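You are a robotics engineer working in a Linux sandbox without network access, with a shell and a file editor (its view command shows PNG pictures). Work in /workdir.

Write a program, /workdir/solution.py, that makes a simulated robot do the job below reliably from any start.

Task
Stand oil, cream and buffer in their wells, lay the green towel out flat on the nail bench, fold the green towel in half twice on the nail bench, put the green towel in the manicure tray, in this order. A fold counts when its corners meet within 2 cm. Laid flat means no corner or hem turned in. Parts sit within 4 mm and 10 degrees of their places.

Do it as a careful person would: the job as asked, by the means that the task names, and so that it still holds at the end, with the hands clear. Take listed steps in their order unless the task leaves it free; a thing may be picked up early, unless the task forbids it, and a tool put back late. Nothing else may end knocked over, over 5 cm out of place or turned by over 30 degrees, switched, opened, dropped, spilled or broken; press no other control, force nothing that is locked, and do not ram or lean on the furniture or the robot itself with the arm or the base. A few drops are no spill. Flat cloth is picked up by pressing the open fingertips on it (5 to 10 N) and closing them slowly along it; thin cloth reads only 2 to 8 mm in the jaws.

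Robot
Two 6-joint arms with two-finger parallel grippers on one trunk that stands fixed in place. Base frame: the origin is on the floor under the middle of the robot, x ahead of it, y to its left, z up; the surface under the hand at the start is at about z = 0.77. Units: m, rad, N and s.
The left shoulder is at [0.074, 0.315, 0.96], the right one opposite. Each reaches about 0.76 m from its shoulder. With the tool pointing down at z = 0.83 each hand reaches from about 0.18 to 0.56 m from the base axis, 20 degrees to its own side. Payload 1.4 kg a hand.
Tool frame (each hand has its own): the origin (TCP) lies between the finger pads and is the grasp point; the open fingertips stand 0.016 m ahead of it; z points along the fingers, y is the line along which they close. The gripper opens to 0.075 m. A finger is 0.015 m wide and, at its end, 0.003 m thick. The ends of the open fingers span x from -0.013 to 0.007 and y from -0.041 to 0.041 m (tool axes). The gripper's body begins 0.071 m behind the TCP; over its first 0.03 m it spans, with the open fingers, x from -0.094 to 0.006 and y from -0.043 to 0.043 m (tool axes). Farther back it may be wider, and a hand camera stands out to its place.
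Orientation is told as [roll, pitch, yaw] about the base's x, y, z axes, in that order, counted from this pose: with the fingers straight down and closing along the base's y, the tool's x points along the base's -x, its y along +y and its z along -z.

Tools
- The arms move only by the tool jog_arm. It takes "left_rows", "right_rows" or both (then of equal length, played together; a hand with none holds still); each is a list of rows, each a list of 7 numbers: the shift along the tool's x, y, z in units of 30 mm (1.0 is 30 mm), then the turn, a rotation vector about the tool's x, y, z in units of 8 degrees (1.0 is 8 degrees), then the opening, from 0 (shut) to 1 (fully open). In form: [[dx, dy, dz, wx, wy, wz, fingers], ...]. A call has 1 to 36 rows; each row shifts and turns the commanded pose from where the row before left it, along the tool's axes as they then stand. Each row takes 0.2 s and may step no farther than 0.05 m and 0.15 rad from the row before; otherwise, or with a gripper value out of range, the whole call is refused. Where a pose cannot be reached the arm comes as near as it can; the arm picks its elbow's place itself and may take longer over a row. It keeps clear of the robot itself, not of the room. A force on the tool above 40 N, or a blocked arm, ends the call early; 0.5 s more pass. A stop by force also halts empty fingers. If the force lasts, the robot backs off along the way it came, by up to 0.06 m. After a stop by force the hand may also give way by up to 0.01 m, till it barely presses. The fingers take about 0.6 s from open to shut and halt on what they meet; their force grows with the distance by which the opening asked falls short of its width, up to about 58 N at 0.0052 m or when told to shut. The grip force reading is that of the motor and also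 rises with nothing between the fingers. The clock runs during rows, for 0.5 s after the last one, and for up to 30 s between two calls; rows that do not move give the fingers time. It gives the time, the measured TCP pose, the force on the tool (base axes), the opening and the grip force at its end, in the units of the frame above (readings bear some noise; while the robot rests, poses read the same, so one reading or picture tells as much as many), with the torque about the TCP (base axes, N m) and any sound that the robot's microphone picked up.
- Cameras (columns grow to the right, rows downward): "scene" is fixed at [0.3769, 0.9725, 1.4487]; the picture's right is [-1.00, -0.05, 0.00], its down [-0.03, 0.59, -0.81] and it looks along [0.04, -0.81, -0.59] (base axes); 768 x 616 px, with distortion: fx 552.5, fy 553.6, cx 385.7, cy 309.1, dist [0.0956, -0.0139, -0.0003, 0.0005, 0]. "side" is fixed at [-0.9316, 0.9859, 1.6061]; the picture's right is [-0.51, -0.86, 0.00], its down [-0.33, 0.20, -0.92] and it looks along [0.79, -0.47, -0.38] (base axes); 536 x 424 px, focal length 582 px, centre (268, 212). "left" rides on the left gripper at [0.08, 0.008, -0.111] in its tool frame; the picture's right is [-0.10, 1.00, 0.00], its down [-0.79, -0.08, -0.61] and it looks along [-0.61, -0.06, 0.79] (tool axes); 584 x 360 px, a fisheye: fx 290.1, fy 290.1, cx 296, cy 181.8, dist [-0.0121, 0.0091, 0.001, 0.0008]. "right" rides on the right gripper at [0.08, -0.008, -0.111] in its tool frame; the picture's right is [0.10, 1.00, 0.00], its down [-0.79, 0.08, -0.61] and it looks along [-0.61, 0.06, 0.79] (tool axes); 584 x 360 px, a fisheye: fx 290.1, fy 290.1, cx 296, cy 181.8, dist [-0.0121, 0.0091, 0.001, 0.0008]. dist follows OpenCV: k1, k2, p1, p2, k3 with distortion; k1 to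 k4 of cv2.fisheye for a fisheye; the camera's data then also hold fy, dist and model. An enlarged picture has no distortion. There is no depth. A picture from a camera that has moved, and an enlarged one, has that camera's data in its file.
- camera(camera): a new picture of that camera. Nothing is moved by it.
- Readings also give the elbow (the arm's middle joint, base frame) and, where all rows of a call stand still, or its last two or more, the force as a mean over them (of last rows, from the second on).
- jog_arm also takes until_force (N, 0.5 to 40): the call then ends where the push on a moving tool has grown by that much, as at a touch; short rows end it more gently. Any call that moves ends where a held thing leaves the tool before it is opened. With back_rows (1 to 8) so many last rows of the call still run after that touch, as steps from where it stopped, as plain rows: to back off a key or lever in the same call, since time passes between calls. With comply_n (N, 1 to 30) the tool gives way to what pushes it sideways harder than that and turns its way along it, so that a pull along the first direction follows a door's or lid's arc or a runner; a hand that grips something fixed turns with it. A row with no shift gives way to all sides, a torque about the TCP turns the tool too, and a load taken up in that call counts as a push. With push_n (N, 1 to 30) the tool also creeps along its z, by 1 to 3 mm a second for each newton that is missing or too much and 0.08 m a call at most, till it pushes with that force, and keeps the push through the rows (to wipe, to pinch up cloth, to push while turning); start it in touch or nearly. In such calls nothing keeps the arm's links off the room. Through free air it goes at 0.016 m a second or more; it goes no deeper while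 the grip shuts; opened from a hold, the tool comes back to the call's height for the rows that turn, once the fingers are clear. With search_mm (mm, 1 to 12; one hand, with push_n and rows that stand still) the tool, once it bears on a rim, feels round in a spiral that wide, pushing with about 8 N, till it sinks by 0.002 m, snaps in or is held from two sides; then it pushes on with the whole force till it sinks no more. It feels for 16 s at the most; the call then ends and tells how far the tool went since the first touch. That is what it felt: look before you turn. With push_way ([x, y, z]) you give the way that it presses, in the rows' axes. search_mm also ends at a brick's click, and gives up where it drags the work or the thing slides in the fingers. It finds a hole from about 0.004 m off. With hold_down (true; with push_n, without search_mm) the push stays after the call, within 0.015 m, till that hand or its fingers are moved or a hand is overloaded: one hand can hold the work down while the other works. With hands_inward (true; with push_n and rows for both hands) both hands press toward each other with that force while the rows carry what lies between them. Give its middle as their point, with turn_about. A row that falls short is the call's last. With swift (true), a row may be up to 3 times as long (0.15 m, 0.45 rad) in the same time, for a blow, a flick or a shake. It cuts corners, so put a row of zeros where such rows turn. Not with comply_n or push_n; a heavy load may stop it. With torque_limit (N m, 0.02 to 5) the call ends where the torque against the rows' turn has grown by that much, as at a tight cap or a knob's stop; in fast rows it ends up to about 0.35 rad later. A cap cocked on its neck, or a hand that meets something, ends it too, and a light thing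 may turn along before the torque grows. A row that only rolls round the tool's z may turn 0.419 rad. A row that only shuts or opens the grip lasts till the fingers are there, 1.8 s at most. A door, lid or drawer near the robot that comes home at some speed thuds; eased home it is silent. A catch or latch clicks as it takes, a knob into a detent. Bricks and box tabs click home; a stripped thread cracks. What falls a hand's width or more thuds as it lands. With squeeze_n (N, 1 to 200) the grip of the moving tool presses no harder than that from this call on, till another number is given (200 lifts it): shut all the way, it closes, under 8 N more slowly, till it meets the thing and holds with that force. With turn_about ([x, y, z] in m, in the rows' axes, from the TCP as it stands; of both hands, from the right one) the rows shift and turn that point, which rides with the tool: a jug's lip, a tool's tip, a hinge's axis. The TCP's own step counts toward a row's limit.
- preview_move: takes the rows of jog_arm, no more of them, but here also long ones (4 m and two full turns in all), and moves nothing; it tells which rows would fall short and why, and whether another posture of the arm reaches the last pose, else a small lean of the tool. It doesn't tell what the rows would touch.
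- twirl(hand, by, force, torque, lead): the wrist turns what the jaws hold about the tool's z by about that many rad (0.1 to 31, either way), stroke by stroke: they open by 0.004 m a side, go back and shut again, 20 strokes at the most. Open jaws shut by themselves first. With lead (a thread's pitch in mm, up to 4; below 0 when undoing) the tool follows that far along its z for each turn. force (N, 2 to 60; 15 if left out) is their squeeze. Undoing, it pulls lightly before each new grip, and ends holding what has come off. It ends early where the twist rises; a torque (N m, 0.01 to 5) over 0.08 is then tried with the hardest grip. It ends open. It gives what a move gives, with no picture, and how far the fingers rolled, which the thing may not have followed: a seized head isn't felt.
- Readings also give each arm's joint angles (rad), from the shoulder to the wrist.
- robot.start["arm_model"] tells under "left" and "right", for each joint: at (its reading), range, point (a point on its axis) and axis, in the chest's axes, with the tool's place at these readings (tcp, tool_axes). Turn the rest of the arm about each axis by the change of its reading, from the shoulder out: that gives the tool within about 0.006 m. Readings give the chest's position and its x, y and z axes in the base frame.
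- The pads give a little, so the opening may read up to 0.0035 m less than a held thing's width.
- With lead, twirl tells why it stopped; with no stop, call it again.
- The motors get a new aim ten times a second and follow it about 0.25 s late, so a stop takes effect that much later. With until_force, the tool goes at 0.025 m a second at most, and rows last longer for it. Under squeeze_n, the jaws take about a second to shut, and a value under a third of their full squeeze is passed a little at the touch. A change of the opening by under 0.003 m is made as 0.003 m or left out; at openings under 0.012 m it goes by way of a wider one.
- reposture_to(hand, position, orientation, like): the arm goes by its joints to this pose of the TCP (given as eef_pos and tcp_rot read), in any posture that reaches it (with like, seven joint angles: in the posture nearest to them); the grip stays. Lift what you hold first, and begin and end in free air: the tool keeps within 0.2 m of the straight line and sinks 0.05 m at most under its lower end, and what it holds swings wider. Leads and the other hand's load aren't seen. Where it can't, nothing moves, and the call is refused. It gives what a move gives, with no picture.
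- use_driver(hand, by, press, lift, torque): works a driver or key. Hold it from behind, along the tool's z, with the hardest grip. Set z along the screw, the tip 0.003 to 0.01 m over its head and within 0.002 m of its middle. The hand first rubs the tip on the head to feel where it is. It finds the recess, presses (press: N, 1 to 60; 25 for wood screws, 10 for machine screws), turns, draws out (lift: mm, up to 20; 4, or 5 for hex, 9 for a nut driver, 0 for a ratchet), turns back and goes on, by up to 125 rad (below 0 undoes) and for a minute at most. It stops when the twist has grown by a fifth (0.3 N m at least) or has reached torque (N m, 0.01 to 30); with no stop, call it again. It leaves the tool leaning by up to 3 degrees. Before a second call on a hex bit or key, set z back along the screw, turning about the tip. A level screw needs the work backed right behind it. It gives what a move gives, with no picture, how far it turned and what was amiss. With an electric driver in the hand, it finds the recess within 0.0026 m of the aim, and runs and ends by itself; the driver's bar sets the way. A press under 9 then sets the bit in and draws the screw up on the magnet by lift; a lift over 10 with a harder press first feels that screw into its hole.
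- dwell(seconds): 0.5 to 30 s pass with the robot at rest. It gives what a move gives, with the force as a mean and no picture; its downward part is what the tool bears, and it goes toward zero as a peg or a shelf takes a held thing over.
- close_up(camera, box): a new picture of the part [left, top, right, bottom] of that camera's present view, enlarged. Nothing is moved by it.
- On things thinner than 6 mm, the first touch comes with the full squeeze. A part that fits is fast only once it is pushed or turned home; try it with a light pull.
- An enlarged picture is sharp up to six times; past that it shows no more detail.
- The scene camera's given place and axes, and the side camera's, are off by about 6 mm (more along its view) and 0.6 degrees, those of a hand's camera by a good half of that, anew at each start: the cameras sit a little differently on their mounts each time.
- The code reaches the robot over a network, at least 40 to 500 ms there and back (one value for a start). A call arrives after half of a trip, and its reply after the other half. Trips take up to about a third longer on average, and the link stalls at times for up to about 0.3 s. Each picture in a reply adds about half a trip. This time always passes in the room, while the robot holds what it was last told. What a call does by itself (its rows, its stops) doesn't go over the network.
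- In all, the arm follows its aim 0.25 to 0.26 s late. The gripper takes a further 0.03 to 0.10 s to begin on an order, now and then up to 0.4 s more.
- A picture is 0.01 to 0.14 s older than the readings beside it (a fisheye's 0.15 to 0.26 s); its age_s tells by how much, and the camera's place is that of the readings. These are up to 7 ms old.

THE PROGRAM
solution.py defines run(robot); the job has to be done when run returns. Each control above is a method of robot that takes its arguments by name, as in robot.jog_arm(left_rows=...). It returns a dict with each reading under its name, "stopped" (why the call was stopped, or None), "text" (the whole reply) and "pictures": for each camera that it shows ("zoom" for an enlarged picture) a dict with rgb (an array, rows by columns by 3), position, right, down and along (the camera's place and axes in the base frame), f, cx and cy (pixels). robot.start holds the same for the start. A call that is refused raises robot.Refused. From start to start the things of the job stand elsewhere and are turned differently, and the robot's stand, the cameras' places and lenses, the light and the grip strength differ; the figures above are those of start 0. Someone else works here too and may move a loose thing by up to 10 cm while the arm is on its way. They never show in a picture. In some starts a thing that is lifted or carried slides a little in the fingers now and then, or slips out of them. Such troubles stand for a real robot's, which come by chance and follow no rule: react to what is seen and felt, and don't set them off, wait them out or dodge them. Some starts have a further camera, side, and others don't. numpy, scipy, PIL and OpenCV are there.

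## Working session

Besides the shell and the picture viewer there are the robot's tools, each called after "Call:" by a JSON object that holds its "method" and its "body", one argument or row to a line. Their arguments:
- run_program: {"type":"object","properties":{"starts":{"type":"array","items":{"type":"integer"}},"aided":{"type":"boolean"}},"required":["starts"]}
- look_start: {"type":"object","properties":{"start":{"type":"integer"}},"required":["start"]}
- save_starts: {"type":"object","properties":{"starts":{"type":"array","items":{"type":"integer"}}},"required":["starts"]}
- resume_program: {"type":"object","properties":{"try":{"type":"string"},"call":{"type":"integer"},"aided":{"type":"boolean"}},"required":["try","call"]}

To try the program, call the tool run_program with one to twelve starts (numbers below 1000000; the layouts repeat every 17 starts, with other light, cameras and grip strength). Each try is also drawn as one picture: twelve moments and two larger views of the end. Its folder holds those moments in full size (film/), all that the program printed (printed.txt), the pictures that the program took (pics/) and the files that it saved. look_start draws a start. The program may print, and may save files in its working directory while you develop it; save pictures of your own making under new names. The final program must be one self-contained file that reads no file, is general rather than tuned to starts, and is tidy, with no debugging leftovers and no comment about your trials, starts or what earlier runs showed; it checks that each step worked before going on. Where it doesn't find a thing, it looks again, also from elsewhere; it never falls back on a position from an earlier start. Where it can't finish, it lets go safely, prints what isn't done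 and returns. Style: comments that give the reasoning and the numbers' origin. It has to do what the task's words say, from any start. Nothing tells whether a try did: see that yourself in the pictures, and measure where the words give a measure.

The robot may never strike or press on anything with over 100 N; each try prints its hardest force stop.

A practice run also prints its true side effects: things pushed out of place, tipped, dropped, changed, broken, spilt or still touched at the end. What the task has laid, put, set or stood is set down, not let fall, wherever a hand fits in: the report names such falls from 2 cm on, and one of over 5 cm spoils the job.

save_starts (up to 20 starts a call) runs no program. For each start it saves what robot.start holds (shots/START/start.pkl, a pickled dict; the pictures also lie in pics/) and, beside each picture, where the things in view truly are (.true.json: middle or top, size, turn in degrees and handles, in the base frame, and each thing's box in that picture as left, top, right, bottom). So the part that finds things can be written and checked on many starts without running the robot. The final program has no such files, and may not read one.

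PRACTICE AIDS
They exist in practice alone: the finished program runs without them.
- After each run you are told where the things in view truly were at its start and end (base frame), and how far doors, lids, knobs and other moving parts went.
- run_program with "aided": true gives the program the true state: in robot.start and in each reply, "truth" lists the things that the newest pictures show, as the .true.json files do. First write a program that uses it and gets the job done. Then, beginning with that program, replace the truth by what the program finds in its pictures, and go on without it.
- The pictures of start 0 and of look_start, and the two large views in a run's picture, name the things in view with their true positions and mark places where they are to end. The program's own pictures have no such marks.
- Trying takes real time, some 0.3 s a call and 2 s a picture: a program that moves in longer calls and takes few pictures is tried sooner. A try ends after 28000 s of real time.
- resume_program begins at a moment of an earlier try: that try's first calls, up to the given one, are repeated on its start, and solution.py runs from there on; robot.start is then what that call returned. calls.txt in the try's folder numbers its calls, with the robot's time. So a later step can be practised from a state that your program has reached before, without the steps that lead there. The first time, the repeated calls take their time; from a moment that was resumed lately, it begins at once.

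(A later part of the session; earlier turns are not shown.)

```bash
cd /workdir; cat src/g_items.py
```

```text
# ------------------------------------------------------------------------------------ oil, cream and buffer

def tint(view, colours):
    """An image that is above zero on these colours. Thresholds lie halfway to the tray's nearest other colour."""
    r, g, b = np.moveaxis(blurred(view.rgb, 0.8) + 8, -1, 0)
    images = {"pink": lambda: np.minimum((r - g) / (r + g) - 0.08, 1.5 * (b - g) / (b + g) + 0.02),
              "teal": lambda: 0.6 * (np.minimum(b, g) - r) / (np.minimum(b, g) + r) - 0.12,
              "amber": lambda: np.minimum((r - 1.55 * g) / (r + g + 60), (g - b) / (g + b) - 0.1),
              "white": lambda: np.minimum((b - r) / (b + r) + 0.14, 0.12 - abs(r - g) / (r + g))}
    image = np.max([images[colour]() for colour in colours.split()], 0)
    return np.where(view.hidden(surely=True), np.nan, 2 * np.clip(image, -0.3, 0.3)).astype(np.float32)


def prism(radius, low, high, sides=32):
    angles = (np.arange(sides) + 0.5) * 2 * np.pi / sides
    return np.array([at(radius * way(a), z) for a in angles for z in (low, high)])


def outline(view, points):
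    """Places 2 mm apart on the outline of a convex shape, and the way into the shape at each, in the picture."""
    uv = view.project(points)
    hull = cv2.convexHull(uv.astype(np.float32), returnPoints=False)[:, 0]
    places, inward = [], []
    for i, j in zip(hull, np.roll(hull, -1)):
        count = max(int(dist(points[i], points[j]) / 0.002), 1)
        places.extend(points[i] + ((np.arange(count) + 0.5) / count)[:, None] * (points[j] - points[i]))
        inward.extend([way(heading(uv[j] - uv[i]) + np.pi / 2)] * count)
    return np.array(places), np.array(inward)


class Item:
    """A thing that goes into a well. Its parts are convex shapes of known colours, measured in enlarged pictures."""

    def __init__(self, name, width, height, hold, parts, square=False):
        self.name, self.width, self.height, self.parts, self.square = name, width, height, parts, square
        self.hold = hold    # height of the TCP over the foot: the fingertips stay 5 mm or more above the well's rim
        self.foot, self.yaw = None, 0.0

    def solid(self):
        if self.square:
            return Solid(self.foot, self.foot[2] + self.height, [self.width / 2] * 2, self.yaw)
        return Solid(self.foot, self.foot[2] + self.height, radius=self.width / 2)

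    def search(self, views, tray, bench):
        """The foot at which the parts cover most of their colours: in the tray, or on the bench round it."""
        xy = Plan((bench.edge, tray.p[1] - 0.26), (bench.edge + 0.32, tray.p[1] + 0.26), 0.004).xy.reshape(-1, 2)
        feet = np.c_[xy, tray.level(xy)][np.isfinite(tray.level(xy))]
        cover = 1.0
        for view, (colours, shape) in itertools.product(views, self.parts):
            # The colour has to fill the outline, and must end at it; a thing in front only weakens the first test.
            middle, image = shape.mean(0), np.clip(np.nan_to_num(tint(view, colours)) * 10, 0, 1)
            spokes = outline(view, tray.p + shape)[0][::3] - tray.p - middle
            core, inside, outside = (
                sample(image, view.project(feet[:, None] + middle + points)).mean(1)
                for points in (spokes / 2, spokes - 0.002 * unit(spokes), spokes + 0.004 * unit(spokes)))
            cover = cover * np.maximum(core / 2 + inside - 1.5 * outside, 0.05)
        return feet[np.argmax(cover)]

    def fit(self, views, foot, axes, loose=False, sunk=0.0):
        """Move the shape till its outline fits the pictures. Returns its foot, its axes and the share that fits.

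        It stays upright on its level unless it is loose, as in the fingers; so much of it may be sunk in a well.
        """
        pairs = [(k, view, tint(view, colours), np.maximum(shape, [-1, -1, sunk]))
                 for k, view in enumerate(views) for colours, shape in self.parts]
        # How far it may be off in shift and turn. Blur and shade also swell each outline a little, and shift it up,
        # down and in depth; sideways they act alike on both edges, so that direction is the one to trust.
        sizes = np.r_[0.01, 0.01, 0.004 * loose, [0.01 * loose] * 2, 0.3 * self.square,
                      [0.0007 * loose, 0.002 * loose] * len(views), [0.0002] * len(pairs)]
        x = np.zeros(len(sizes))
        placed = lambda x: (foot + (x * sizes)[:3], rot_vec((x * sizes)[3:6]) @ axes)
        for reach in (6, 4, 2, 1.2):    # mm
            p, R = placed(x)
            matches = []
            for k, view, image, shape in pairs:
                pixel = 1000 * dist(view.p, p) / view.f[0]
                places, inward = outline(view, p + shape @ R.T)
                edge, weight = match_edges(image, view.project(places), inward, max(reach / pixel, 2))
                matches.append((k, view, (places - p) @ R, edge, inward * pixel, weight))
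            weights, scale = np.concatenate([match[-1] for match in matches]), 0.25 * reach + 0.1

            def misses(x):
                (p, R), (shifts, swells) = placed(x), np.split((x * sizes)[6:], [2 * len(views)])
                return np.concatenate([
                    np.sum((view.project(p + shifts[2 * k] * UP + shifts[2 * k + 1] * unit(p - view.p) + own @ R.T) - edge)
                           * inward, 1) - 1000 * swell for (k, view, own, edge, inward, _), swell in zip(matches, swells)])

            robust = lambda r: np.sign(r) * scale * np.sqrt(np.log1p((r / scale) ** 2))
            x = least_squares(lambda x: np.r_[weights * robust(misses(x)), x], x, max_nfev=15).x
        self.swell = (x * sizes)[6:]  #DEV
        return placed(x) + (np.mean((weights > 0.3) & (abs(misses(x)) < 0.8)),)

    def locate(self, views, tray, bench, near=None):
        """Find the item standing upright in some pictures, near a place or anywhere. Returns whether it was found."""
        guesses = [(near, 0.0)] if near is not None else [(self.search(views, tray, bench), 0.0),
                                                          (tray.well(self.name), Tray.DEPTH)]
        yaws = self.yaw + np.radians([0, 30, 60] if self.square else [0])
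        fits = [(*self.fit(views, foot, rot_z(yaw), sunk=sunk), sunk) for foot, sunk in guesses for yaw in yaws]
        # Chance edges fit a quarter of an outline at the most; in a well, where less of it shows, there are none.
        margins = [share - (0.25 if sunk else 0.3) for _, _, share, sunk in fits]
        foot, axes = fits[np.argmax(margins)][:2]
        self.share = fits[np.argmax(margins)][2]  #DEV
        if max(margins) > 0:
            self.foot, self.yaw = foot, heading(axes[:, 0])
        return max(margins) > 0


def items():
    return [Item("oil", 0.030, 0.082, 0.038, [("amber", prism(0.015, 0.001, 0.047)),
                                              ("white", prism(0.0063, 0.066, 0.08, 12))]),
            Item("cream", 0.047, 0.046, 0.037, [("teal", prism(0.0228, 0.035, 0.0457)),
                                                ("white teal", prism(0.023, 0.0015, 0.0455))]),
            Item("buffer", 0.025, 0.090, 0.05, [("pink", prism(0.0172, 0.0003, 0.0897, 4))], square=True)]


class Stander:
    """Stands the items in their wells, with the left hand."""

    SPARE = 0.024   # how much wider than an item the fingers are opened

    def __init__(self, rig, tray, bench):
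        self.rig, self.arm, self.tray, self.bench, self.items = rig, rig.left, tray, bench, items()

    def seated(self, item):
        return dist(item.foot, self.tray.well(item.name)) < 0.004

    def survey(self):
        """Find the tray and the items. One may hide another, so the scene camera and the hand's work together."""
        missing = self.items
        for dy, yaw in ((0.0, 0.0), (-0.1, 0.7), (0.1, -0.5)):
            self.tray, view = track_tray(self.rig, self.tray)
            self.rig.travel({self.arm: self.arm.view_of(self.tray.p[:2] + [-0.03, dy], yaw)}, rest=2)
            views = [view, self.look(self.arm)]
            missing = [item for item in missing if not item.locate(views, self.tray, self.bench)]
            log('survey', [(i.name, round(i.share, 2), off_item(i)) for i in self.items])
            if not missing:
                return
        raise Trouble("the %s is nowhere to be seen standing" % missing[0].name)

    def look(self, arm, at_points=None):
        """A picture whose camera is placed by the tray's edges in it, which is finer than the arm's readings."""
        view = self.rig.look(arm, at_points)
        fitted = copy.copy(view)
        count = search_camera(fitted, self.tray, 0.02 if arm else 0.004, 0.004)[0]
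        log('  look', arm and arm.name, count, mm(view.on_level(fitted.project(self.tray.p), Tray.TOP) - self.tray.p))
        return fitted if count >= 40 else view

    @staticmethod
    def pose(item, foot, yaw, lean, back=0.0):
        """The tool's pose on an item, or drawn back from it along a line from which the camera sees all of it."""
        return foot + item.hold * UP - back * aim(yaw, lean / 2)[:, 2], aim(yaw, lean)

    def plan(self, item):
        """The lean, the yaws for taking and setting, and the lift, that keep the hand clearest of the other items."""
        arm, well = self.arm, self.tray.well(item.name)
        others = [other.solid() for other in self.items if other is not item]
        options = []
        for lean in np.radians(np.arange(0, 46, 5)):
            ends = []
            for foot, faces in ((item.foot, item.yaw), (well, self.tray.yaw)):
                yaws = wrap(faces + np.arange(4) * np.pi / 2) if item.square else np.radians(np.arange(-70, 71, 10))
                found = []
                for yaw in yaws:
                    poses = [self.pose(item, foot, yaw, lean, back) for back in (0, 0.03, 0.09)]
                    if min(arm.room(*pose) for pose in poses) > 0.02:
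                        clear = min(clearance(hand_points(*pose, item.width + self.SPARE), others) for pose in poses)
                        # More than 18 mm of room gains nothing; then the straighter wrist wins.
                        found.append((min(clear, 0.018) - 0.004 * abs(wrap(yaw - arm.outward(foot))), yaw))
                ends.append(max(found, default=(-1.0, 0.0)))
            options.append((min(ends)[0] + 0.2 * max(ends)[0] - 0.006 * lean, lean, ends[0][1], ends[1][1]))
        score, lean, take, put = max(options)
        if score < 0:
            raise Lost("the hand has no room round the %s" % item.name)
        # Carried low, a thing that slips has not far to fall.
        for lift in Tray.DEPTH + np.array([0.008, 0.02, 0.035, 0.05, 0.07, 0.09]):
            stops = [(item.foot + t * (well - item.foot) + lift * UP, take + t * (put - take)) for t in np.linspace(0, 1, 12)]
            points = [np.vstack([hand_points(*self.pose(item, foot, yaw, lean), item.width), foot + prism(0.6 * item.width, 0, 0)])
                      for foot, yaw in stops[1:-1]]
            if clearance(np.vstack(points), others) > 0.01:
                break
        log('plan', item.name, 'score', mm(score), np.round(np.degrees([lean, take, put])), 'lift', mm(lift))
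        return lean, take, put, lift

    def hold_at(self, foot, axes):
        """Note where the item in the fingers is, in the tool's axes."""
        p, R = self.arm.pose()
        self.held = R.T @ (foot - p), R.T @ axes

    def held_place(self):
        p, R = self.arm.pose()
        return p + R @ self.held[0], R @ self.held[1]

    def holding(self, foot, yaw):
        """The tool's pose that brings the held item upright to this place."""
        R = rot_z(yaw) @ self.held[1].T
        return foot - R @ self.held[0], R

    def stand(self, item):
        """One attempt at bringing an item from where it stands into its well."""
        rig, arm = self.rig, self.arm
        lean, take, put, lift = self.plan(item)
        foot, well = item.foot, self.tray.well(item.name)
        pose = lambda back=0.0: {arm: self.pose(item, foot, take, lean, back)}
        arm.grip = min((item.width + self.SPARE) / 0.075, 1.0)
        rig.travel(pose(0.09), rest=2)
        # Someone may have moved it while the arm was on its way.
        if not any(item.locate([rig.look(*eye)], self.tray, self.bench, foot) and dist(item.foot, foot) < 0.006
                   for eye in ((arm,), (None, self.tray.box(0.07, 0.1)))):
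            raise Lost("the %s is not where it was" % item.name)
        log(' again', round(item.share, 2), mm(item.foot - foot), off_item(item))
        rig.move(pose(0.02), speed=0.12)
        rig.settle(pose(), 0.002)
        rig.fingers({arm: 0.0}, squeeze_n=40)
        try:
            # The fingers centre the item between them; across them it stays where it stood.
            p, R = arm.pose()
            self.hold_at(foot + R[:, 1] * np.dot(p - item.hold * UP - foot, R[:, 1]), rot_z(take))
            self.taken = self.held[1]
            self.check(item)
            raised = self.holding(foot + lift * UP, take)
            stopped = rig.move({arm: [raised, self.holding(well + lift * UP, put)]}, speed=0.1)
            self.check(item)
            if stopped or not self.insert(item, put):
                # On the rim it would topple, so it goes back to where it stood.
                rig.move({arm: [self.holding(at(self.held_place()[0], well[2] + lift), put),
                                self.holding(foot + lift * UP, take), self.holding(foot, take)]}, speed=0.1)
        finally:
            rig.fingers({arm: min((item.width + self.SPARE) / 0.075, 1.0)}, rows=3, squeeze_n=200)
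            p, R = arm.pose()
            rig.move({arm: (p - 0.09 * aim(arm.yaw(), lean / 2)[:, 2], R)}, speed=0.1)

    def check(self, item):
        if abs(self.arm.gap - item.width) > 0.006:
            raise Lost("the %s is not in the fingers" % item.name)

    def sight(self, item):
        """See where the held item is: the hand's camera fixes it across the fingers, the scene camera along them."""
        views = [self.look(self.arm), self.look(None, self.tray.box(0.01, 0.06))]
        foot, axes, share = item.fit(views, self.held_place()[0], self.arm.pose()[1] @ self.taken, loose=True)
        log(' sight', round(share, 2), 'moved', mm(foot - self.held_place()[0]), np.round(np.degrees(vec_of(axes @ self.held_place()[1].T)), 1), 'at', mm(foot - self.tray.well(item.name)), 'true', true_foot(item) is not None and mm(true_foot(item) - foot), 'swell', mm(item.swell), keep_sight(item, views, *self.held_place(), self.tray))
        if share > 0.15:
            self.hold_at(foot, axes)

    def line_up(self, goal):
        """Bring the held foot just above a place, on the arc by which the shoulder alone would lower it there."""
        arm = self.arm
        for _ in range(14):
            foot, J = self.held_place()[0], arm.chain.jacobian(arm.q + arm.offset)[:, :3]
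            levers = J[:3] + np.cross(J[3:].T, foot - arm.pose()[0]).T
            steps = np.linalg.solve(levers, goal - foot)
            # Turret and elbow set where the arc meets the rim's level; the shoulder only keeps 4 mm above it.
            across = np.linalg.norm(levers - np.outer(levers[:, 1], levers[2] / levers[2, 1]), axis=0)
            steps[1] += 0.004 / levers[2, 1]
            far = abs(steps) * [across[0], abs(levers[2, 1]), across[2]] > [0.0003, 0.002, 0.0004]
            if not far.any():
                break
            self.rig.inch(arm, np.r_[far * (0.5 * steps + 0.15 * arm.PLAY[:3] * np.sign(steps)), 0, 0, 0])
        log('  lined', _, mm(steps * [across[0], abs(levers[2, 1]), across[2]]))

    def insert(self, item, yaw):
        """Lower the held item into its well, which leaves it less than a millimetre all round."""
        rig, arm, well = self.rig, self.arm, self.tray.well(item.name)
        depth = lambda: Tray.TOP - self.held_place()[0][2]
        # Should it land on the rim, it is lifted and tried a millimetre aside. Sliding would drag the tray along.
        for attempt, aside in enumerate([(0, 0), (0, 0), (1, 0), (-1, 0), (0, 0), (0, 1), (0, -1), (2, 0), (-2, 0)]):
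            if attempt in (0, 1, 4):
                self.sight(item)
            if attempt == 0 or np.linalg.norm(vec_of(self.held_place()[1] @ rot_z(-yaw))) > 0.035:
                rig.settle({arm: self.holding(well + (Tray.DEPTH + 0.006) * UP, yaw)}, 0.0012, 3)
            self.line_up(well + at(0.001 * np.array(aside), Tray.DEPTH - 0.0005))
            stalls = 0
            while depth() < 0.004 and stalls < 2:
                before = depth()
                rig.inch(arm, np.array([0, 0.011, 0, 0, 0, 0]))
                self.check(item)
                stalls += (1 if before > -0.002 else 0.5) * (depth() < before + 0.001)
            log(' probe', aside, mm(self.held_place()[0] - well), np.round(np.degrees(vec_of(self.held_place()[1] @ rot_z(-yaw))), 1), arm.force)
            p, R = arm.pose()
            if depth() > 0.004:
                rig.move({arm: (p - (Tray.DEPTH - depth()) * UP, R)}, speed=0.03, free=False)
                log(' bottom', mm(self.held_place()[0] - well), arm.force)
                if depth() > 0.008:
                    return True
            rig.move({arm: (at(p, p[2] + depth() + 0.006), R)}, speed=0.05)
        return False

    def run(self):
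        self.survey()
        for item in self.items:
            for _ in range(5):
                if self.seated(item):
                    break
                try:
                    self.stand(item)
                except Lost as lost:
                    log('lost:', lost)
                self.survey()
            if not self.seated(item):
                raise Trouble("the %s does not stand in its well" % item.name)
```

```bash
cd /workdir; cat src/c_rig.py src/d_view.py
```

```text
class Rig:
    """Both arms and the cameras, in true base coordinates."""

    ROW_TIME = 0.2

    def __init__(self, robot):
        self.robot = robot
        self.left, self.right = self.arms = [Arm(name, robot.start) for name in HANDS]
        self.scene_turn, self.scene_shift = np.zeros(3), np.zeros(3)
        self.scene_frame = View(robot.start["pictures"]["scene"])
        self.reply = robot.start

    def other(self, arm):
        return self.right if arm is self.left else self.left

    def take(self, reply):
        self.reply = reply
        for arm in self.arms:
            arm.read(reply)

    def play(self, commands, grips=None, **options):
        """Send joint commands, one per row. Returns None, or why the call ended early."""
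        count = max(len(c) for c in commands.values())
        plan = {arm: [arm.command] + list(c) + [c[-1]] * (count - len(c)) for arm, c in commands.items()}
        rows = {arm: [] for arm in plan}
        ends = []
        for k in range(count):
            # A row may be 0.05 m and 0.15 rad long; both hands' rows are split alike to stay in step.
            whole = [arm.row(qs[k], qs[k + 1], 0) for arm, qs in plan.items()]
            parts = int(max(max(np.linalg.norm(r[:3]) * 0.03 / 0.047, np.linalg.norm(r[3:6]) * 8 / 8.2)
                            for r in whole)) + 1
            for part in range(parts):
                ends.append({arm: qs[k] + (qs[k + 1] - qs[k]) * (part + 1) / parts for arm, qs in plan.items()})
                for arm, qs in plan.items():
                    grip = grips[arm][k] if grips and arm in grips else arm.grip
                    rows[arm].append(arm.row(qs[k] + (qs[k + 1] - qs[k]) * part / parts, ends[-1][arm], grip))
        for first in range(0, len(ends), 36):
            last = min(first + 36, len(ends))
            self.take(self.robot.jog_arm(**{arm.name + "_rows": r[first:last] for arm, r in rows.items()}, **options))
            short = [value for key, value in self.reply.items() if "out of reach" in key]
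            for arm in plan:
                arm.command, arm.grip = ends[last - 1][arm], rows[arm][last - 1][6]
            if self.reply["stopped"] or short:
                # The robot has put the command back to about where the tool is.
                for arm in plan:
                    arm.command = arm.q + arm.SAG
                log("stopped:", self.reply["stopped"] or short)
                return self.reply["stopped"] or short[0]
        return None

    def follow(self, paths, rest=1, free=True, **options):
        """Run paths of joint angles, one set per row, with the lead that cancels friction."""
        commands = {arm: arm.lead(list(path) + [path[-1]] * rest) for arm, path in paths.items()}
        before = {arm: arm.q for arm in paths}
        stopped = self.play(commands, **options)
        if free and not stopped:
            for arm, path in paths.items():
                # A joint that ended in a clear move rests one play behind its command. That tells where the
                # command really is, which stops and pushes change without saying by how much.
                step = path[-1] - ([before[arm]] + list(path))[max(len(path) - 3, 0)]
                likely = arm.q + arm.SAG + np.sign(step) * arm.PLAY
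                arm.command = arm.command + 0.6 * (abs(step) > 0.02) * (likely - arm.command)
                arm.sides = np.clip((arm.command - arm.q - arm.SAG) / arm.PLAY, -1, 1)
        return stopped

    def move(self, goals, speed=0.2, joints=False, **options):
        """Move to a pose (position, axes), or through a list of poses, for each arm in goals, in step."""
        goals = {arm: [arm.pose()] + (goal if isinstance(goal, list) else [goal]) for arm, goal in goals.items()}
        legs = max(len(g) for g in goals.values()) - 1
        goals = {arm: g + [g[-1]] * (legs + 1 - len(g)) for arm, g in goals.items()}
        lengths = [max(max(dist(g[k][0], g[k + 1][0]), 0.3 * np.linalg.norm(vec_of(g[k][1].T @ g[k + 1][1])))
                       for g in goals.values()) + 1e-6 for k in range(legs)]
        marks = np.r_[0, np.cumsum(lengths)]
        count = int(np.ceil(marks[-1] / (speed * self.ROW_TIME)))
        paths = {arm: [] for arm in goals}
        for s in np.interp(np.linspace(0, marks[-1], count + 1)[1:], marks, np.arange(legs + 1)):
            k = min(int(s), legs - 1)
            for arm, g in goals.items():
                (p0, R0), (p1, R1), t = g[k], g[k + 1], s - k
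                if joints:
                    q = (1 - t) * arm.solve(p0, R0) + t * arm.solve(p1, R1)
                else:
                    q = arm.solve((1 - t) * np.asarray(p0) + t * np.asarray(p1), R0 @ rot_vec(t * vec_of(R0.T @ R1)))
                over = arm.trespass(q)
                if over > 0:
                    p, R = arm.pose(q)
                    q = arm.solve(p - [over, 0, 0], R)
                paths[arm].append(q)
        for arm, path in paths.items():
            beyond = max(np.abs(arm.limited(q) - q).max() for q in path)
            if beyond > 0.06:
                raise Lost("a pose is out of the %s arm's reach" % arm.name)
            paths[arm] = [arm.limited(q) for q in path]
        return self.follow(paths, **options)

    def settle(self, goals, within=0.002, tries=4):
        """Repeat small corrections until each tool is within this distance of its goal; a degree counts as 1 mm."""
        for _ in range(tries):
            off = {arm: (p, R) for arm, (p, R) in goals.items()
                   if max(dist(arm.pose()[0], p), 0.057 * np.linalg.norm(vec_of(arm.pose()[1].T @ R))) > within}
            if not off or self.move(off, speed=0.1):
                return

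    def inch(self, arm, steps):
        """Urge some joints on by a few mrad and let the others rest. Joints stick and slip, so this has to be repeated."""
        sides = np.sign(steps)
        self.play({arm: [arm.command + 0.6 * arm.PLAY * (sides - arm.sides) + steps] * 2})
        arm.sides = sides

    def fingers(self, openings, rows=1, **options):
        """Set the fingers (1 is fully open) over so many rows, without moving."""
        return self.play({arm: [arm.command] * rows for arm in openings},
                         {arm: np.linspace(arm.grip, to, rows + 1)[1:] for arm, to in openings.items()}, **options)

    def park(self, *arms):
        """Swing the arms out to the sides, behind the bench's front edge, where they hide nothing."""
        goals = {}
        for arm in arms or self.arms:
            goal = np.array([0.2, 0.53 * arm.side, 1.02]), aim(0.9 * arm.side, 0.25)
            if dist(arm.pose()[0], goal[0]) > 0.03:
                goals[arm] = goal
        if goals:
            self.travel(goals)

    def travel(self, goals, height=0.94, **options):
        """Go to far poses by way of a height that clears everything on the bench in front of the mirror."""
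        paths = {}
        for arm, (p1, R1) in goals.items():
            p0, R0 = arm.pose()
            paths[arm] = [self.raised(arm, p0, R0, height), self.raised(arm, p1, R1, height), (p1, R1)]
        return self.move(paths, joints=True, speed=0.22, **options)

    @staticmethod
    def raised(arm, p, R, height):
        """The pose lifted to a height; leant outward and drawn in as far as the arm needs to get there."""
        if p[2] >= height:
            return p, R
        out = at(unit((p - arm.chain.base)[:2]), 0)
        for more in np.linspace(0, 1, 21):
            for back in np.linspace(0, 0.1 * more, 3):
                pose = at(p, height) - back * out, rot_vec(more * np.cross(out, UP)) @ R
                if arm.room(*pose) > 0:
                    return pose
        return p, R

    def look(self, arm=None, at_points=None):
        """A picture from an arm's camera or the scene camera, enlarged to these points if some are given."""
        name = arm.name if arm else "scene"
        if at_points is None:
            picture = self.robot.camera(camera=name)["pictures"][name]
        else:
            frame = self.placed(self.scene_frame.copy(), None) if arm is None else self.hand_frame(arm)
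            uv, size = frame.project(at_points), np.array(frame.rgb.shape[1::-1])
            low, high = np.clip(uv.min(0), 0, size - 60), np.clip(uv.max(0), 60, size)
            box = [int(low[0]), int(low[1]), int(high[0]), int(high[1])]
            picture = self.robot.close_up(camera=name, box=box)["pictures"]["zoom"]
        return self.placed(View(picture), arm)

    def hand_frame(self, arm):
        """The view that the arm's camera has now, without taking a picture."""
        start = self.robot.start
        view = View(start["pictures"][arm.name])
        p, R = Arm(arm.name, start).reading
        view.p, view.R = arm.reading[0] + arm.reading[1] @ R.T @ (view.p - p), arm.reading[1] @ R.T @ view.R
        return self.placed(view, arm)

    def placed(self, view, arm):
        """Put a picture's camera where the calibration says it truly is."""
        view.arm = arm
        if arm is None:
            view.given = view.p, view.R
        else:
            p, R = arm.reading
            view.q, view.given = arm.q, (R.T @ (view.p - p), R.T @ view.R)
        view.p, view.R = self.camera_pose(view)
        view.hands = [(a.pose(), a.gap) for a in self.arms]
        return view

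    def camera_pose(self, view):
        p, R = view.given
        if view.arm is None:
            return p + self.scene_shift, rot_vec(self.scene_turn) @ R
        tcp, axes = view.arm.pose(view.q)
        return tcp + axes @ (p + view.arm.mount_shift), axes @ rot_vec(view.arm.mount_turn) @ R


# ------------------------------------------------------------------------------------------- pictures

class View:
    """A picture with its camera: p is the camera's place, the columns of R are its right, down and along."""

    def __init__(self, picture):
        self.picture, self.rgb = picture, picture["rgb"]
        self.p = np.array(picture["position"], float)
        self.R = Rotation.from_matrix(np.array([picture[k] for k in ("right", "down", "along")]).T).as_matrix()
        self.f = np.array([picture["f"], picture.get("fy", picture["f"])])
        self.c = np.array([picture["cx"], picture["cy"]])
        self.model, self.k = picture.get("model"), picture.get("dist")

    def copy(self):
        return View(self.picture)

    def pixels(self, c):
        """Pixels of points given in the camera's own axes."""
        k = self.k
        if self.model == "fisheye":
            r = np.hypot(c[..., 0], c[..., 1]) + 1e-12
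            t = np.arctan2(r, c[..., 2])
            t2 = t * t
            xy = c[..., :2] * (t * (1 + t2 * (k[0] + t2 * (k[1] + t2 * (k[2] + t2 * k[3])))) / r)[..., None]
        else:
            xy = c[..., :2] / np.maximum(c[..., 2:], 1e-6)
            if self.model == "radial":
                x, y = xy[..., 0], xy[..., 1]
                r2 = np.minimum(x * x + y * y, 2.0)
                g = 1 + r2 * (k[0] + r2 * (k[1] + r2 * k[4]))
                xy = np.stack([x * g + 2 * k[2] * x * y + k[3] * (r2 + 2 * x * x),
                               y * g + k[2] * (r2 + 2 * y * y) + 2 * k[3] * x * y], -1)
        return xy * self.f + self.c

    def project(self, points):
        return self.pixels((np.asarray(points, float) - self.p) @ self.R)

    def rays(self, uv):
        """Unit directions, in base axes, of the rays through pixels."""
        goal = (np.asarray(uv, float) - self.c) / self.f
        xy = goal.copy()
        for _ in range(8):
            if self.model == "fisheye":
                t = np.linalg.norm(xy, axis=-1, keepdims=True)
                c = np.concatenate([unit(xy) * np.sin(t), np.cos(t)], -1)
            else:
                c = np.concatenate([xy, np.ones_like(xy[..., :1])], -1)
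            xy = xy + goal - (self.pixels(c) - self.c) / self.f
        return unit(c) @ self.R.T

    def on_level(self, uv, z):
        """Where the rays through pixels meet the level z."""
        d = self.rays(uv)
        return self.p + d * (z - self.p[2]) / d[..., 2:]

    def sees(self, points, border=0):
        uv, size = self.project(points), np.array(self.rgb.shape[1::-1])
        return np.all((uv >= border) & (uv <= size - 1 - border), axis=-1)

    def hidden(self, surely=False):
        """The pixels that a hand may cover, or surely does, or that lie outside a fisheye's circle."""
        mask = np.zeros(self.rgb.shape[:2], np.uint8)
        for (p, R), gap in self.hands:
            for block in hand_blocks(gap):
                c = (p + block @ R.T - self.p) @ self.R
                if c[:, 2].min() > 0.01:
                    cv2.fillConvexPoly(mask, cv2.convexHull(np.clip(self.pixels(c), -5e3, 5e3).astype(np.int32)), 1)
        # The blocks are a few pixels off; what is as dark as the hand and close to them belongs to it too.
        grown = lambda image, size: cv2.dilate(image.astype(np.uint8), np.ones((size, size), np.uint8)) > 0
        red = blurred(self.rgb, 1.0)[..., 0]
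        dark = (np.ptp(blurred(self.rgb, 1.0), axis=-1) < 0.25 * red + 4) & (red < 0.5 * np.percentile(red, 80))
        mask = grown(dark & grown(mask, 9), 3) if surely else grown(mask, 7) | grown(dark & grown(mask, 31), 7)
        if self.model == "fisheye":
            rows, columns = np.indices(mask.shape)
            mask |= np.hypot(columns - self.c[0], rows - self.c[1]) > self.f[0]
        return mask


def sample(image, uv, outside=0.0):
    """Bilinear values of an image at an array of pixels."""
    uv = np.clip(uv, -1e4, 1e4).astype(np.float32)
    shape, count = uv.shape[:-1], uv[..., 0].size
    flat = np.concatenate([uv.reshape(-1, 2), np.zeros((-count % 1024, 2), np.float32)]).reshape(-1, 1024, 2)
    values = cv2.remap(image, flat, None, cv2.INTER_LINEAR, borderMode=cv2.BORDER_CONSTANT,
                       borderValue=(outside,) * 4)
    return values.reshape((-1,) + image.shape[2:])[:count].reshape(shape + image.shape[2:])


def blurred(image, sigma):
    return cv2.GaussianBlur(image.astype(np.float32), (0, 0), sigma)


class Plan:
    """A grid on a level, for maps as seen from above: rows run along x, columns along y."""

    def __init__(self, low, high, step):
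        self.low, self.step = np.array(low, float), step
        self.xy = np.stack(np.meshgrid(np.arange(low[0], high[0], step), np.arange(low[1], high[1], step),
                                       indexing="ij"), -1)
        self.shape = self.xy.shape[:2]

    def points(self, z):
        return np.concatenate([self.xy, np.full(self.shape + (1,), z)], -1)

    def draw(self, view, image, z, outside=0.0):
        return sample(image, view.project(self.points(z)), outside)

    def place(self, cells):
        """Base x, y of cells given as (row, column)."""
        return self.low + np.asarray(cells, float) * self.step

    def value(self, image, xy, outside=0.0):
        return sample(image.astype(np.float32), ((np.asarray(xy)[..., :2] - self.low) / self.step)[..., ::-1], outside)
```

```bash
cd /workdir; cat src/e_tray.py src/f_cal.py src/g_bench.py
```

```text
# ----------------------------------------------------------------------------------------------- tray

class Tray:
    """The manicure tray: its place, and the edges of its top face, measured in enlarged pictures.

    Its own x runs along the row of wells, its y from the open part to the wells; z = 0 is the top face.
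    """

    TOP, FLOOR = BENCH_Z + 0.022, BENCH_Z + 0.006
    DEPTH = TOP - FLOOR
    HALF = np.array([0.136, 0.138])
    OPEN_MIDDLE, OPEN_HALF = np.array([0.0, -0.030]), np.array([0.130, 0.102])
    WELLS = {"oil": (-0.085, 0.105), "cream": (0.0, 0.105), "buffer": (0.085, 0.105)}
    WELL_HALF = {"oil": 0.0157, "cream": 0.0237, "buffer": 0.0132}

    def __init__(self, xy, yaw):
        self.p, self.yaw = at(xy, self.TOP), yaw
        self.R = rot_z(yaw)

    def to_base(self, own):
        own = np.asarray(own, float)
        return self.p + (at(own, 0) if own.shape == (2,) else own) @ self.R.T

    def to_own(self, xy):
        return (np.asarray(xy)[..., :2] - self.p[:2]) @ self.R[:2, :2]

    def box(self, margin, height=0.0):
        return self.to_base([[sx * (self.HALF[0] + margin), sy * (self.HALF[1] + margin), z]
                             for sx in (-1, 1) for sy in (-1, 1) for z in (0, height)])

    def well(self, name):
        return at(self.to_base(self.WELLS[name]), self.FLOOR)

    def level(self, xy):
        """The height at which a thing would stand at these places: NaN on the rims, where nothing can."""
        own = self.to_own(xy)
        block = (abs(own[:, 0]) < self.HALF[0]) & (abs(own[:, 1] - 0.105) < 0.025)
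        return np.select([np.all(abs(own - self.OPEN_MIDDLE) < self.OPEN_HALF - 0.008, 1), block,
                          np.any(abs(own) > self.HALF + 0.008, 1)], [self.FLOOR, self.TOP, BENCH_Z], np.nan)

    def solids(self):
        """The three rims and the block with the wells."""
        (x, y), back = self.HALF, self.OPEN_MIDDLE[1] + self.OPEN_HALF[1]
        parts = [((x - 0.003, 0), (0.003, y)), ((0.003 - x, 0), (0.003, y)), ((0, 0.003 - y), (x, 0.003)),
                 ((0, (back + y) / 2), (x, (y - back) / 2))]
        return [Solid(self.to_base(middle), self.TOP, half, self.yaw) for middle, half in parts]

    @classmethod
    def edges(cls):
        """Points on the top face's edges, and at each the direction into the face."""
        points, inward = [], []

        def rectangle(middle, half, sign, step):
            for axis, end in itertools.product((0, 1), (-1, 1)):
                normal = np.eye(2)[axis] * end
                for s in np.arange(-half[1 - axis] + step, half[1 - axis] - step / 2, step):
                    points.append(np.asarray(middle) + normal * half[axis] + np.eye(2)[1 - axis] * s)
                    inward.append(sign * normal)

        rectangle((0, 0), cls.HALF, -1, 0.005)
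        rectangle(cls.OPEN_MIDDLE, cls.OPEN_HALF, 1, 0.005)
        rectangle(cls.WELLS["buffer"], [cls.WELL_HALF["buffer"]] * 2, 1, 0.002)
        for name in ("oil", "cream"):
            for angle in np.arange(0, 2 * np.pi, 0.002 / cls.WELL_HALF[name]):
                points.append(cls.WELLS[name] + cls.WELL_HALF[name] * way(angle))
                inward.append(way(angle))
        return tuple(np.c_[np.array(a), np.zeros(len(a))] for a in (points, inward))


TRAY_EDGE, TRAY_INWARD = Tray.edges()


def paleness(view, sigma):
    """High on the tray's top face, which is brighter than its walls and less red than the bench; NaN off wood."""
    r, g, b = np.moveaxis(blurred(view.rgb, sigma) + 8, -1, 0)
    wood = (r > 1.04 * b) & (g > 0.98 * b) & (r > 0.95 * g) & (r > 50)
    return np.where(wood, 2 * np.log(g) - np.log(r), np.nan).astype(np.float32)


def edge_support(inside, outside):
    """How well pairs of samples on the two sides of the model's edges agree with it, from 0 to 1."""
    return np.nansum(np.clip(inside - outside, -0.15, 0.25), -1) / (0.25 * inside.shape[-1])


def search_tray(view):
    """The best place for the tray anywhere on the bench, to about 2 mm and 1 degree, and its support."""
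    plan = Plan((0.1, -0.5), (0.95, 0.85), 0.002)
    image = plan.draw(view, paleness(view, 0.7), Tray.TOP, np.nan)
    # For each of 16 directions, a map of the step that an edge facing that way would have here.
    cells = np.stack(np.indices(plan.shape)[::-1], -1).astype(float)
    steps = [np.nan_to_num(np.clip(sample(image, cells + 1.3 * way(a)[::-1], np.nan)
                                   - sample(image, cells - 1.6 * way(a)[::-1], np.nan), -0.15, 0.25))
             for a in np.arange(16) * np.pi / 8]
    reach = 100
    rows, columns = plan.shape[0] - 2 * reach, plan.shape[1] - 2 * reach
    best = (-1.0, None)
    for yaw in np.radians(np.arange(0, 360, 2)):
        R = rot_z(yaw)
        total = np.zeros((rows, columns), np.float32)
        for point, inward in zip(TRAY_EDGE[::3] @ R.T, TRAY_INWARD[::3] @ R.T):
            i, j = np.round(point[:2] / plan.step).astype(int) + reach
            total += steps[int(round(heading(inward) / (np.pi / 8))) % 16][i:i + rows, j:j + columns]
        cell = np.unravel_index(np.argmax(total), total.shape)
        if total[cell] > best[0]:
            best = total[cell], Tray(plan.place(np.add(cell, reach)), yaw)
    return best[1], best[0] / (0.25 * len(TRAY_EDGE[::3]))


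def match_edges(image, uv, normal, reach):
    """Near each pixel, the place where the image rises most along its normal, and a weight for that rise."""
    offsets = np.arange(-reach - 1, reach + 1.01, 0.25)
    profile = sample(image, uv[:, None] + offsets[None, :, None] * normal[:, None], np.nan)
    rise, offsets = np.nan_to_num(profile[:, 8:] - profile[:, :-8]), offsets[4:-4]
    peak = np.zeros(rise.shape, bool)
    peak[:, 1:-1] = (rise[:, 1:-1] >= rise[:, :-2]) & (rise[:, 1:-1] > rise[:, 2:])
    best = np.argmax(peak * np.minimum(rise, 0.3) * np.exp(-0.5 * (offsets / reach) ** 2), 1)
    strength = (peak * rise)[np.arange(len(uv)), best] * np.isfinite(profile).all(1)
    return uv + offsets[best][:, None] * normal, np.minimum(strength / 0.15, 1) * (strength > 0.04)


def fit_camera(view, tray, reaches=(5, 3, 2, 2), turn=0.05, shift=0.02):
    """Move the camera till the tray's edges fit the picture, starting this far off at the most.

    Returns how many edge points fit, and the information matrix of the camera's turn and shift (base axes).
    """
    image = paleness(view, 0.8)
    points, inward = tray.to_base(TRAY_EDGE), TRAY_INWARD @ tray.R.T
    for reach in reaches:
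        uv = view.project(points)
        normal = unit(view.project(points + 1e-4 * np.cross(inward, UP)) - uv)[:, ::-1] * [1, -1]
        normal *= np.sign(np.sum(normal * (view.project(points + 1e-4 * inward) - uv), 1))[:, None]
        uv, weight = match_edges(image, uv, normal, reach)

        def misses(x):
            seen = view.pixels((points - view.p - x[3:]) @ (rot_vec(x[:3]) @ view.R))
            return np.r_[weight * np.sum((seen - uv) * normal, 1), 0.3 * x[:3] / turn, 0.3 * x[3:] / shift]

        fit = least_squares(misses, np.zeros(6), loss="cauchy", f_scale=0.15 * reach + 0.1,
                            x_scale=[1, 1, 1, 0.3, 0.3, 0.3], max_nfev=12)
        view.R, view.p = rot_vec(fit.x[:3]) @ view.R, view.p + fit.x[3:]
    good = (weight > 0) & (abs(fit.fun[:-6]) < 0.6 * weight)
    # Neighbouring points share their errors, so each counts as 1 px rather than the 0.3 px it scatters.
    return int(good.sum()), fit.jac[:-6].T @ fit.jac[:-6]


def search_camera(view, tray, turn, shift):
    """Fit a hand camera whose pose is still off by up to this turn and shift, from several first guesses."""
    image = paleness(view, 1.5)
    pairs = [tray.to_base(TRAY_EDGE[::3] + d * TRAY_INWARD[::3]) for d in (0.0025, -0.003)]
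    pivot = tray.p - view.p
    rng = np.random.default_rng(0)
    # A guess turns the view (which slides the picture) and swings the camera round the tray (which warps it).
    step = 0.003 / np.linalg.norm(pivot)
    grid = step * np.arange(-round(turn / step), round(turn / step) + 1)
    turns = rot_vec(np.array([[a, b, 0] for a in grid for b in grid]) @ view.R.T)
    guesses = []
    for k in range(24):
        swing = rot_vec(rng.normal(size=3) * turn / 3 * (k > 0))
        p = tray.p - swing @ pivot + unit(pivot) * rng.normal() * shift / 3 * (k > 0)
        axes = turns @ swing @ view.R
        support = edge_support(*[sample(image, view.pixels((points - p) @ axes), np.nan) for points in pairs])
        guesses.append((support.max(), p, axes[np.argmax(support)]))
    fits = []
    for _, view.p, view.R in sorted(guesses, key=lambda g: -g[0])[:4]:
        fits.append(fit_camera(view, tray) + (view.p, view.R))
    count, information, view.p, view.R = max(fits, key=lambda f: f[0])
    return count, information


# ---------------------------------------------------------------------------------------- calibration

class Calibration:
    """Brings both arms and the scene camera into one frame, from what each camera sees of the tray."""

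    # Expected sizes (rad, m). Arm: six joint offsets, shift, then turn and shift of the camera on its mount.
    ARM = [0.006, 0.008, 0.014, 0.04, 0.03, 0.03] + [0.012, 0.008, 0.005] + [0.006] * 3 + [0.003] * 3
    SCENE = [0.012] * 3 + [0.008] * 3
    TRAY = [0.1, 0.1, 0.1]

    def __init__(self, rig, tray):
        self.rig, self.first, self.tray = rig, tray, tray
        self.sizes = np.array(self.ARM * 2 + self.SCENE + self.TRAY)
        self.x = np.zeros(len(self.sizes))
        self.seen = []

    def apply(self, x):
        for arm, part in zip(self.rig.arms, (x[:15], x[15:30])):
            arm.offset, arm.shift, arm.mount_turn, arm.mount_shift = np.split(part, [6, 9, 12])
        self.rig.scene_turn, self.rig.scene_shift = x[30:33], x[33:36]
        self.tray = Tray(self.first.p[:2] + x[36:38], self.first.yaw + x[38])

    def look(self, arm, turn, shift):
        """Take a picture, from a camera that is off by so much at the most, and use it if it fits the others."""
        view = self.rig.look(arm, None if arm else self.tray.box(0.02, 0.09))
        count, information = search_camera(view, self.tray, turn, shift)
        # What the joint model leaves unexplained from pose to pose: about 0.15 degrees and 0.7 mm.
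        spread = np.linalg.inv(information + 1e-3 * np.eye(6)) + np.diag([0.0025] * 3 + [0.0007] * 3) ** 2
        self.seen.append((view, self.tray, view.p, view.R, np.linalg.cholesky(np.linalg.inv(spread)).T))
        fit = least_squares(lambda u: np.r_[self.misses(u * self.sizes).ravel(), u], self.x / self.sizes, max_nfev=8)
        # Sound pictures miss the joint fit by up to 4 of their standard deviations, wrong matches by 8 or more.
        worst = np.linalg.norm(self.misses(fit.x * self.sizes), axis=1).max()
        log(" cal", arm and arm.name, count, "worst %.1f" % worst)
        good = count >= 50 and worst < 5.5
        if good:
            self.x = fit.x * self.sizes
        else:
            self.seen.pop()
        self.apply(self.x)
        return good

    def misses(self, x):
        self.apply(x)
        parts = []
        for view, tray, p_seen, R_seen, weight in self.seen:
            p, R = self.rig.camera_pose(view)
            back = tray.R @ self.tray.R.T
            parts.append(weight @ np.r_[vec_of(back @ R @ R_seen.T), tray.p + back @ (p - self.tray.p) - p_seen])
        return np.array(parts)


def find_tray(rig):
    """The tray and the picture it was found in: the scene camera's, or failing that the left hand's."""
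    for arm in (None, rig.left, None):
        if arm:
            rig.travel({arm: (np.array([0.3, 0.3, 1.02]), aim(0.0, 0.3))}, rest=2)
        else:
            rig.park()
        view = rig.look(arm)
        tray, support = search_tray(view)
        log("tray", mm(tray.p), round(np.degrees(tray.yaw)), "support %.2f" % support)
        if support > 0.2:
            return tray, view
    raise Trouble("the manicure tray is not in sight")


def track_tray(rig, tray):
    """The tray as it stands now, and an enlarged picture of it and its surroundings from the scene camera."""
    for _ in range(3):
        rig.park()
        view = rig.look(None, tray.box(0.07, 0.1))
        given = copy.copy(view)
        count, _ = search_camera(view, tray, 0.012, 0.01)
        ends = given.on_level(view.project(tray.to_base([[-0.1, 0, 0], [0.1, 0, 0]])), Tray.TOP)
        now = Tray(ends.mean(0), heading(ends[1] - ends[0]))
        log(' tray', count, mm(now.p - tray.p), round(np.degrees(wrap(now.yaw - tray.yaw)), 2))
        if count >= 50 and np.abs(now.box(0) - tray.box(0)).max() < 0.002:
            return tray, view
        tray = now if count >= 50 else find_tray(rig)[0]
    raise Trouble("the manicure tray cannot be made out")


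def calibrate(rig):
    """Calibrate arms and cameras on the tray. Returns the tray and the pictures taken on the way."""
    # Each hand looks from three sides, so that the errors of its joints can be told apart; further places stand
    # by for pictures that do not fit. Given as x and y from the tray's middle, height, yaw and lean.
    stations = {rig.left: [(-0.04, 0.0, 0.97, 0, 12), (-0.04, -0.07, 0.96, 45, 15), (-0.08, -0.28, 0.95, 5, 15),
                           (-0.06, 0.04, 0.99, -25, 15), (-0.07, -0.14, 0.98, 25, 15)],
                rig.right: [(-0.03, -0.2, 0.96, 50, 15), (0.0, -0.22, 0.93, 15, 30), (-0.08, -0.3, 0.95, 75, 10),
                            (-0.06, -0.17, 0.98, 35, 20), (-0.05, -0.26, 0.97, 60, 20)]}
    for _ in range(3):
        tray, first = find_tray(rig)
        calibration, views = Calibration(rig, tray), [first]
        for arm in rig.arms:
            arm.fence = tray.p[:2] + [0.158, -0.25]     # until the mirror is seen: all that lies behind the tray
        rig.park()
        calibration.look(None, 0.015, 0.01)
        for arm, places in stations.items():
            fitted = 0
            for dx, dy, z, yaw, least in places:
                p, yaw = at(tray.p[:2] + [dx, dy], z), np.radians(yaw)
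                lean = arm.least_lean(p, yaw, np.radians(least), np.radians(least + 40))
                if fitted < 3 and lean is not None:
                    rig.travel({arm: (p, aim(yaw, lean))}, rest=2)
                    fitted += calibration.look(arm, *((0.06, 0.012) if fitted else (0.2, 0.03)))
            rig.park(arm)
        # The tray is the gauge, so it must have stood still: the scene camera has to agree with itself.
        views += [seen[0] for seen in calibration.seen]
        if calibration.look(None, 0.015, 0.01) and all(sum(v.arm is arm for v in views) >= 2 for arm in rig.arms):
            for view in views:
                view.p, view.R = rig.camera_pose(view)
            return calibration.tray, views
    raise Trouble("the cameras cannot be calibrated on the tray")


class Bench:
    """The free stretch of bench to the right of the tray.

    A place on it is given as u from the front edge, v to the left of its middle and h above it.
    """

    def __init__(self, views, tray):
        plan = Plan(tray.p[:2] - [0.3, 0.9], tray.p[:2] + [0.3, 0.1], 0.002)
        xs, ys = plan.xy[:, 0, 0], plan.xy[0, :, 1]
        self.tray_side = tray_side = tray.box(0)[:, 1].min()
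        beside = (ys < tray_side - 0.02) & (ys > tray_side - 0.3)
        # The bench is a warmer colour than the floor and all that stands on it. Each camera has its own cast,
        # so warmth is counted in units of what that camera sees beside the tray.
        maps = []
        for view in views:
            r, _, b = np.moveaxis(blurred(view.rgb, 1.0), -1, 0)
            warmth = plan.draw(view, np.where(view.hidden(), np.float32("nan"), (r - b) / (r + b + 20)), BENCH_Z, np.nan)
            patch = warmth[abs(xs - tray.p[0] - 0.03) < 0.13][:, beside]
            if np.isfinite(patch).mean() > 0.1:
                maps.append(warmth / np.nanmedian(patch))
        maps = np.array(maps)
        rise = np.nansum(np.clip(maps[:, 3:] - maps[:, :-3], -0.3, 0.3)[:, :, beside], axis=(0, 2))
        self.edge = xs[np.argmax(rise * (xs[3:] < tray.p[0] - 0.1))] + 1.5 * plan.step
        # A tall thing hides bench from some cameras only, so a spot is bare if any of them sees it bare.
        bare = np.nan_to_num(maps).max(0) > 0.72
        taken = lambda near, far: bare[(xs > self.edge + near) & (xs < self.edge + far)].mean(0) < 0.4
        right = ys[taken(0.26, 0.32) & (ys < tray_side - 0.1)].max(initial=ys[0])
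        self.middle = min((right + tray_side) / 2, right + 0.24)
        # The blurriest picture sets each border, about 1 cm inside the mirror's foot.
        self.mirror_end = ys[taken(0.335, 0.385) & (ys > self.middle)].min(initial=ys[-1]) - 0.02
        # The dust extractor is 75 mm high, and its knob reaches to 0.22 m from the edge.
        self.extractor = Solid([self.edge + 0.33, right - 0.15], BENCH_Z + 0.075, (0.11, 0.153))

    def place(self, u, v, h=0.0):
        return np.array([self.edge + u, self.middle + v, BENCH_Z + h])
```

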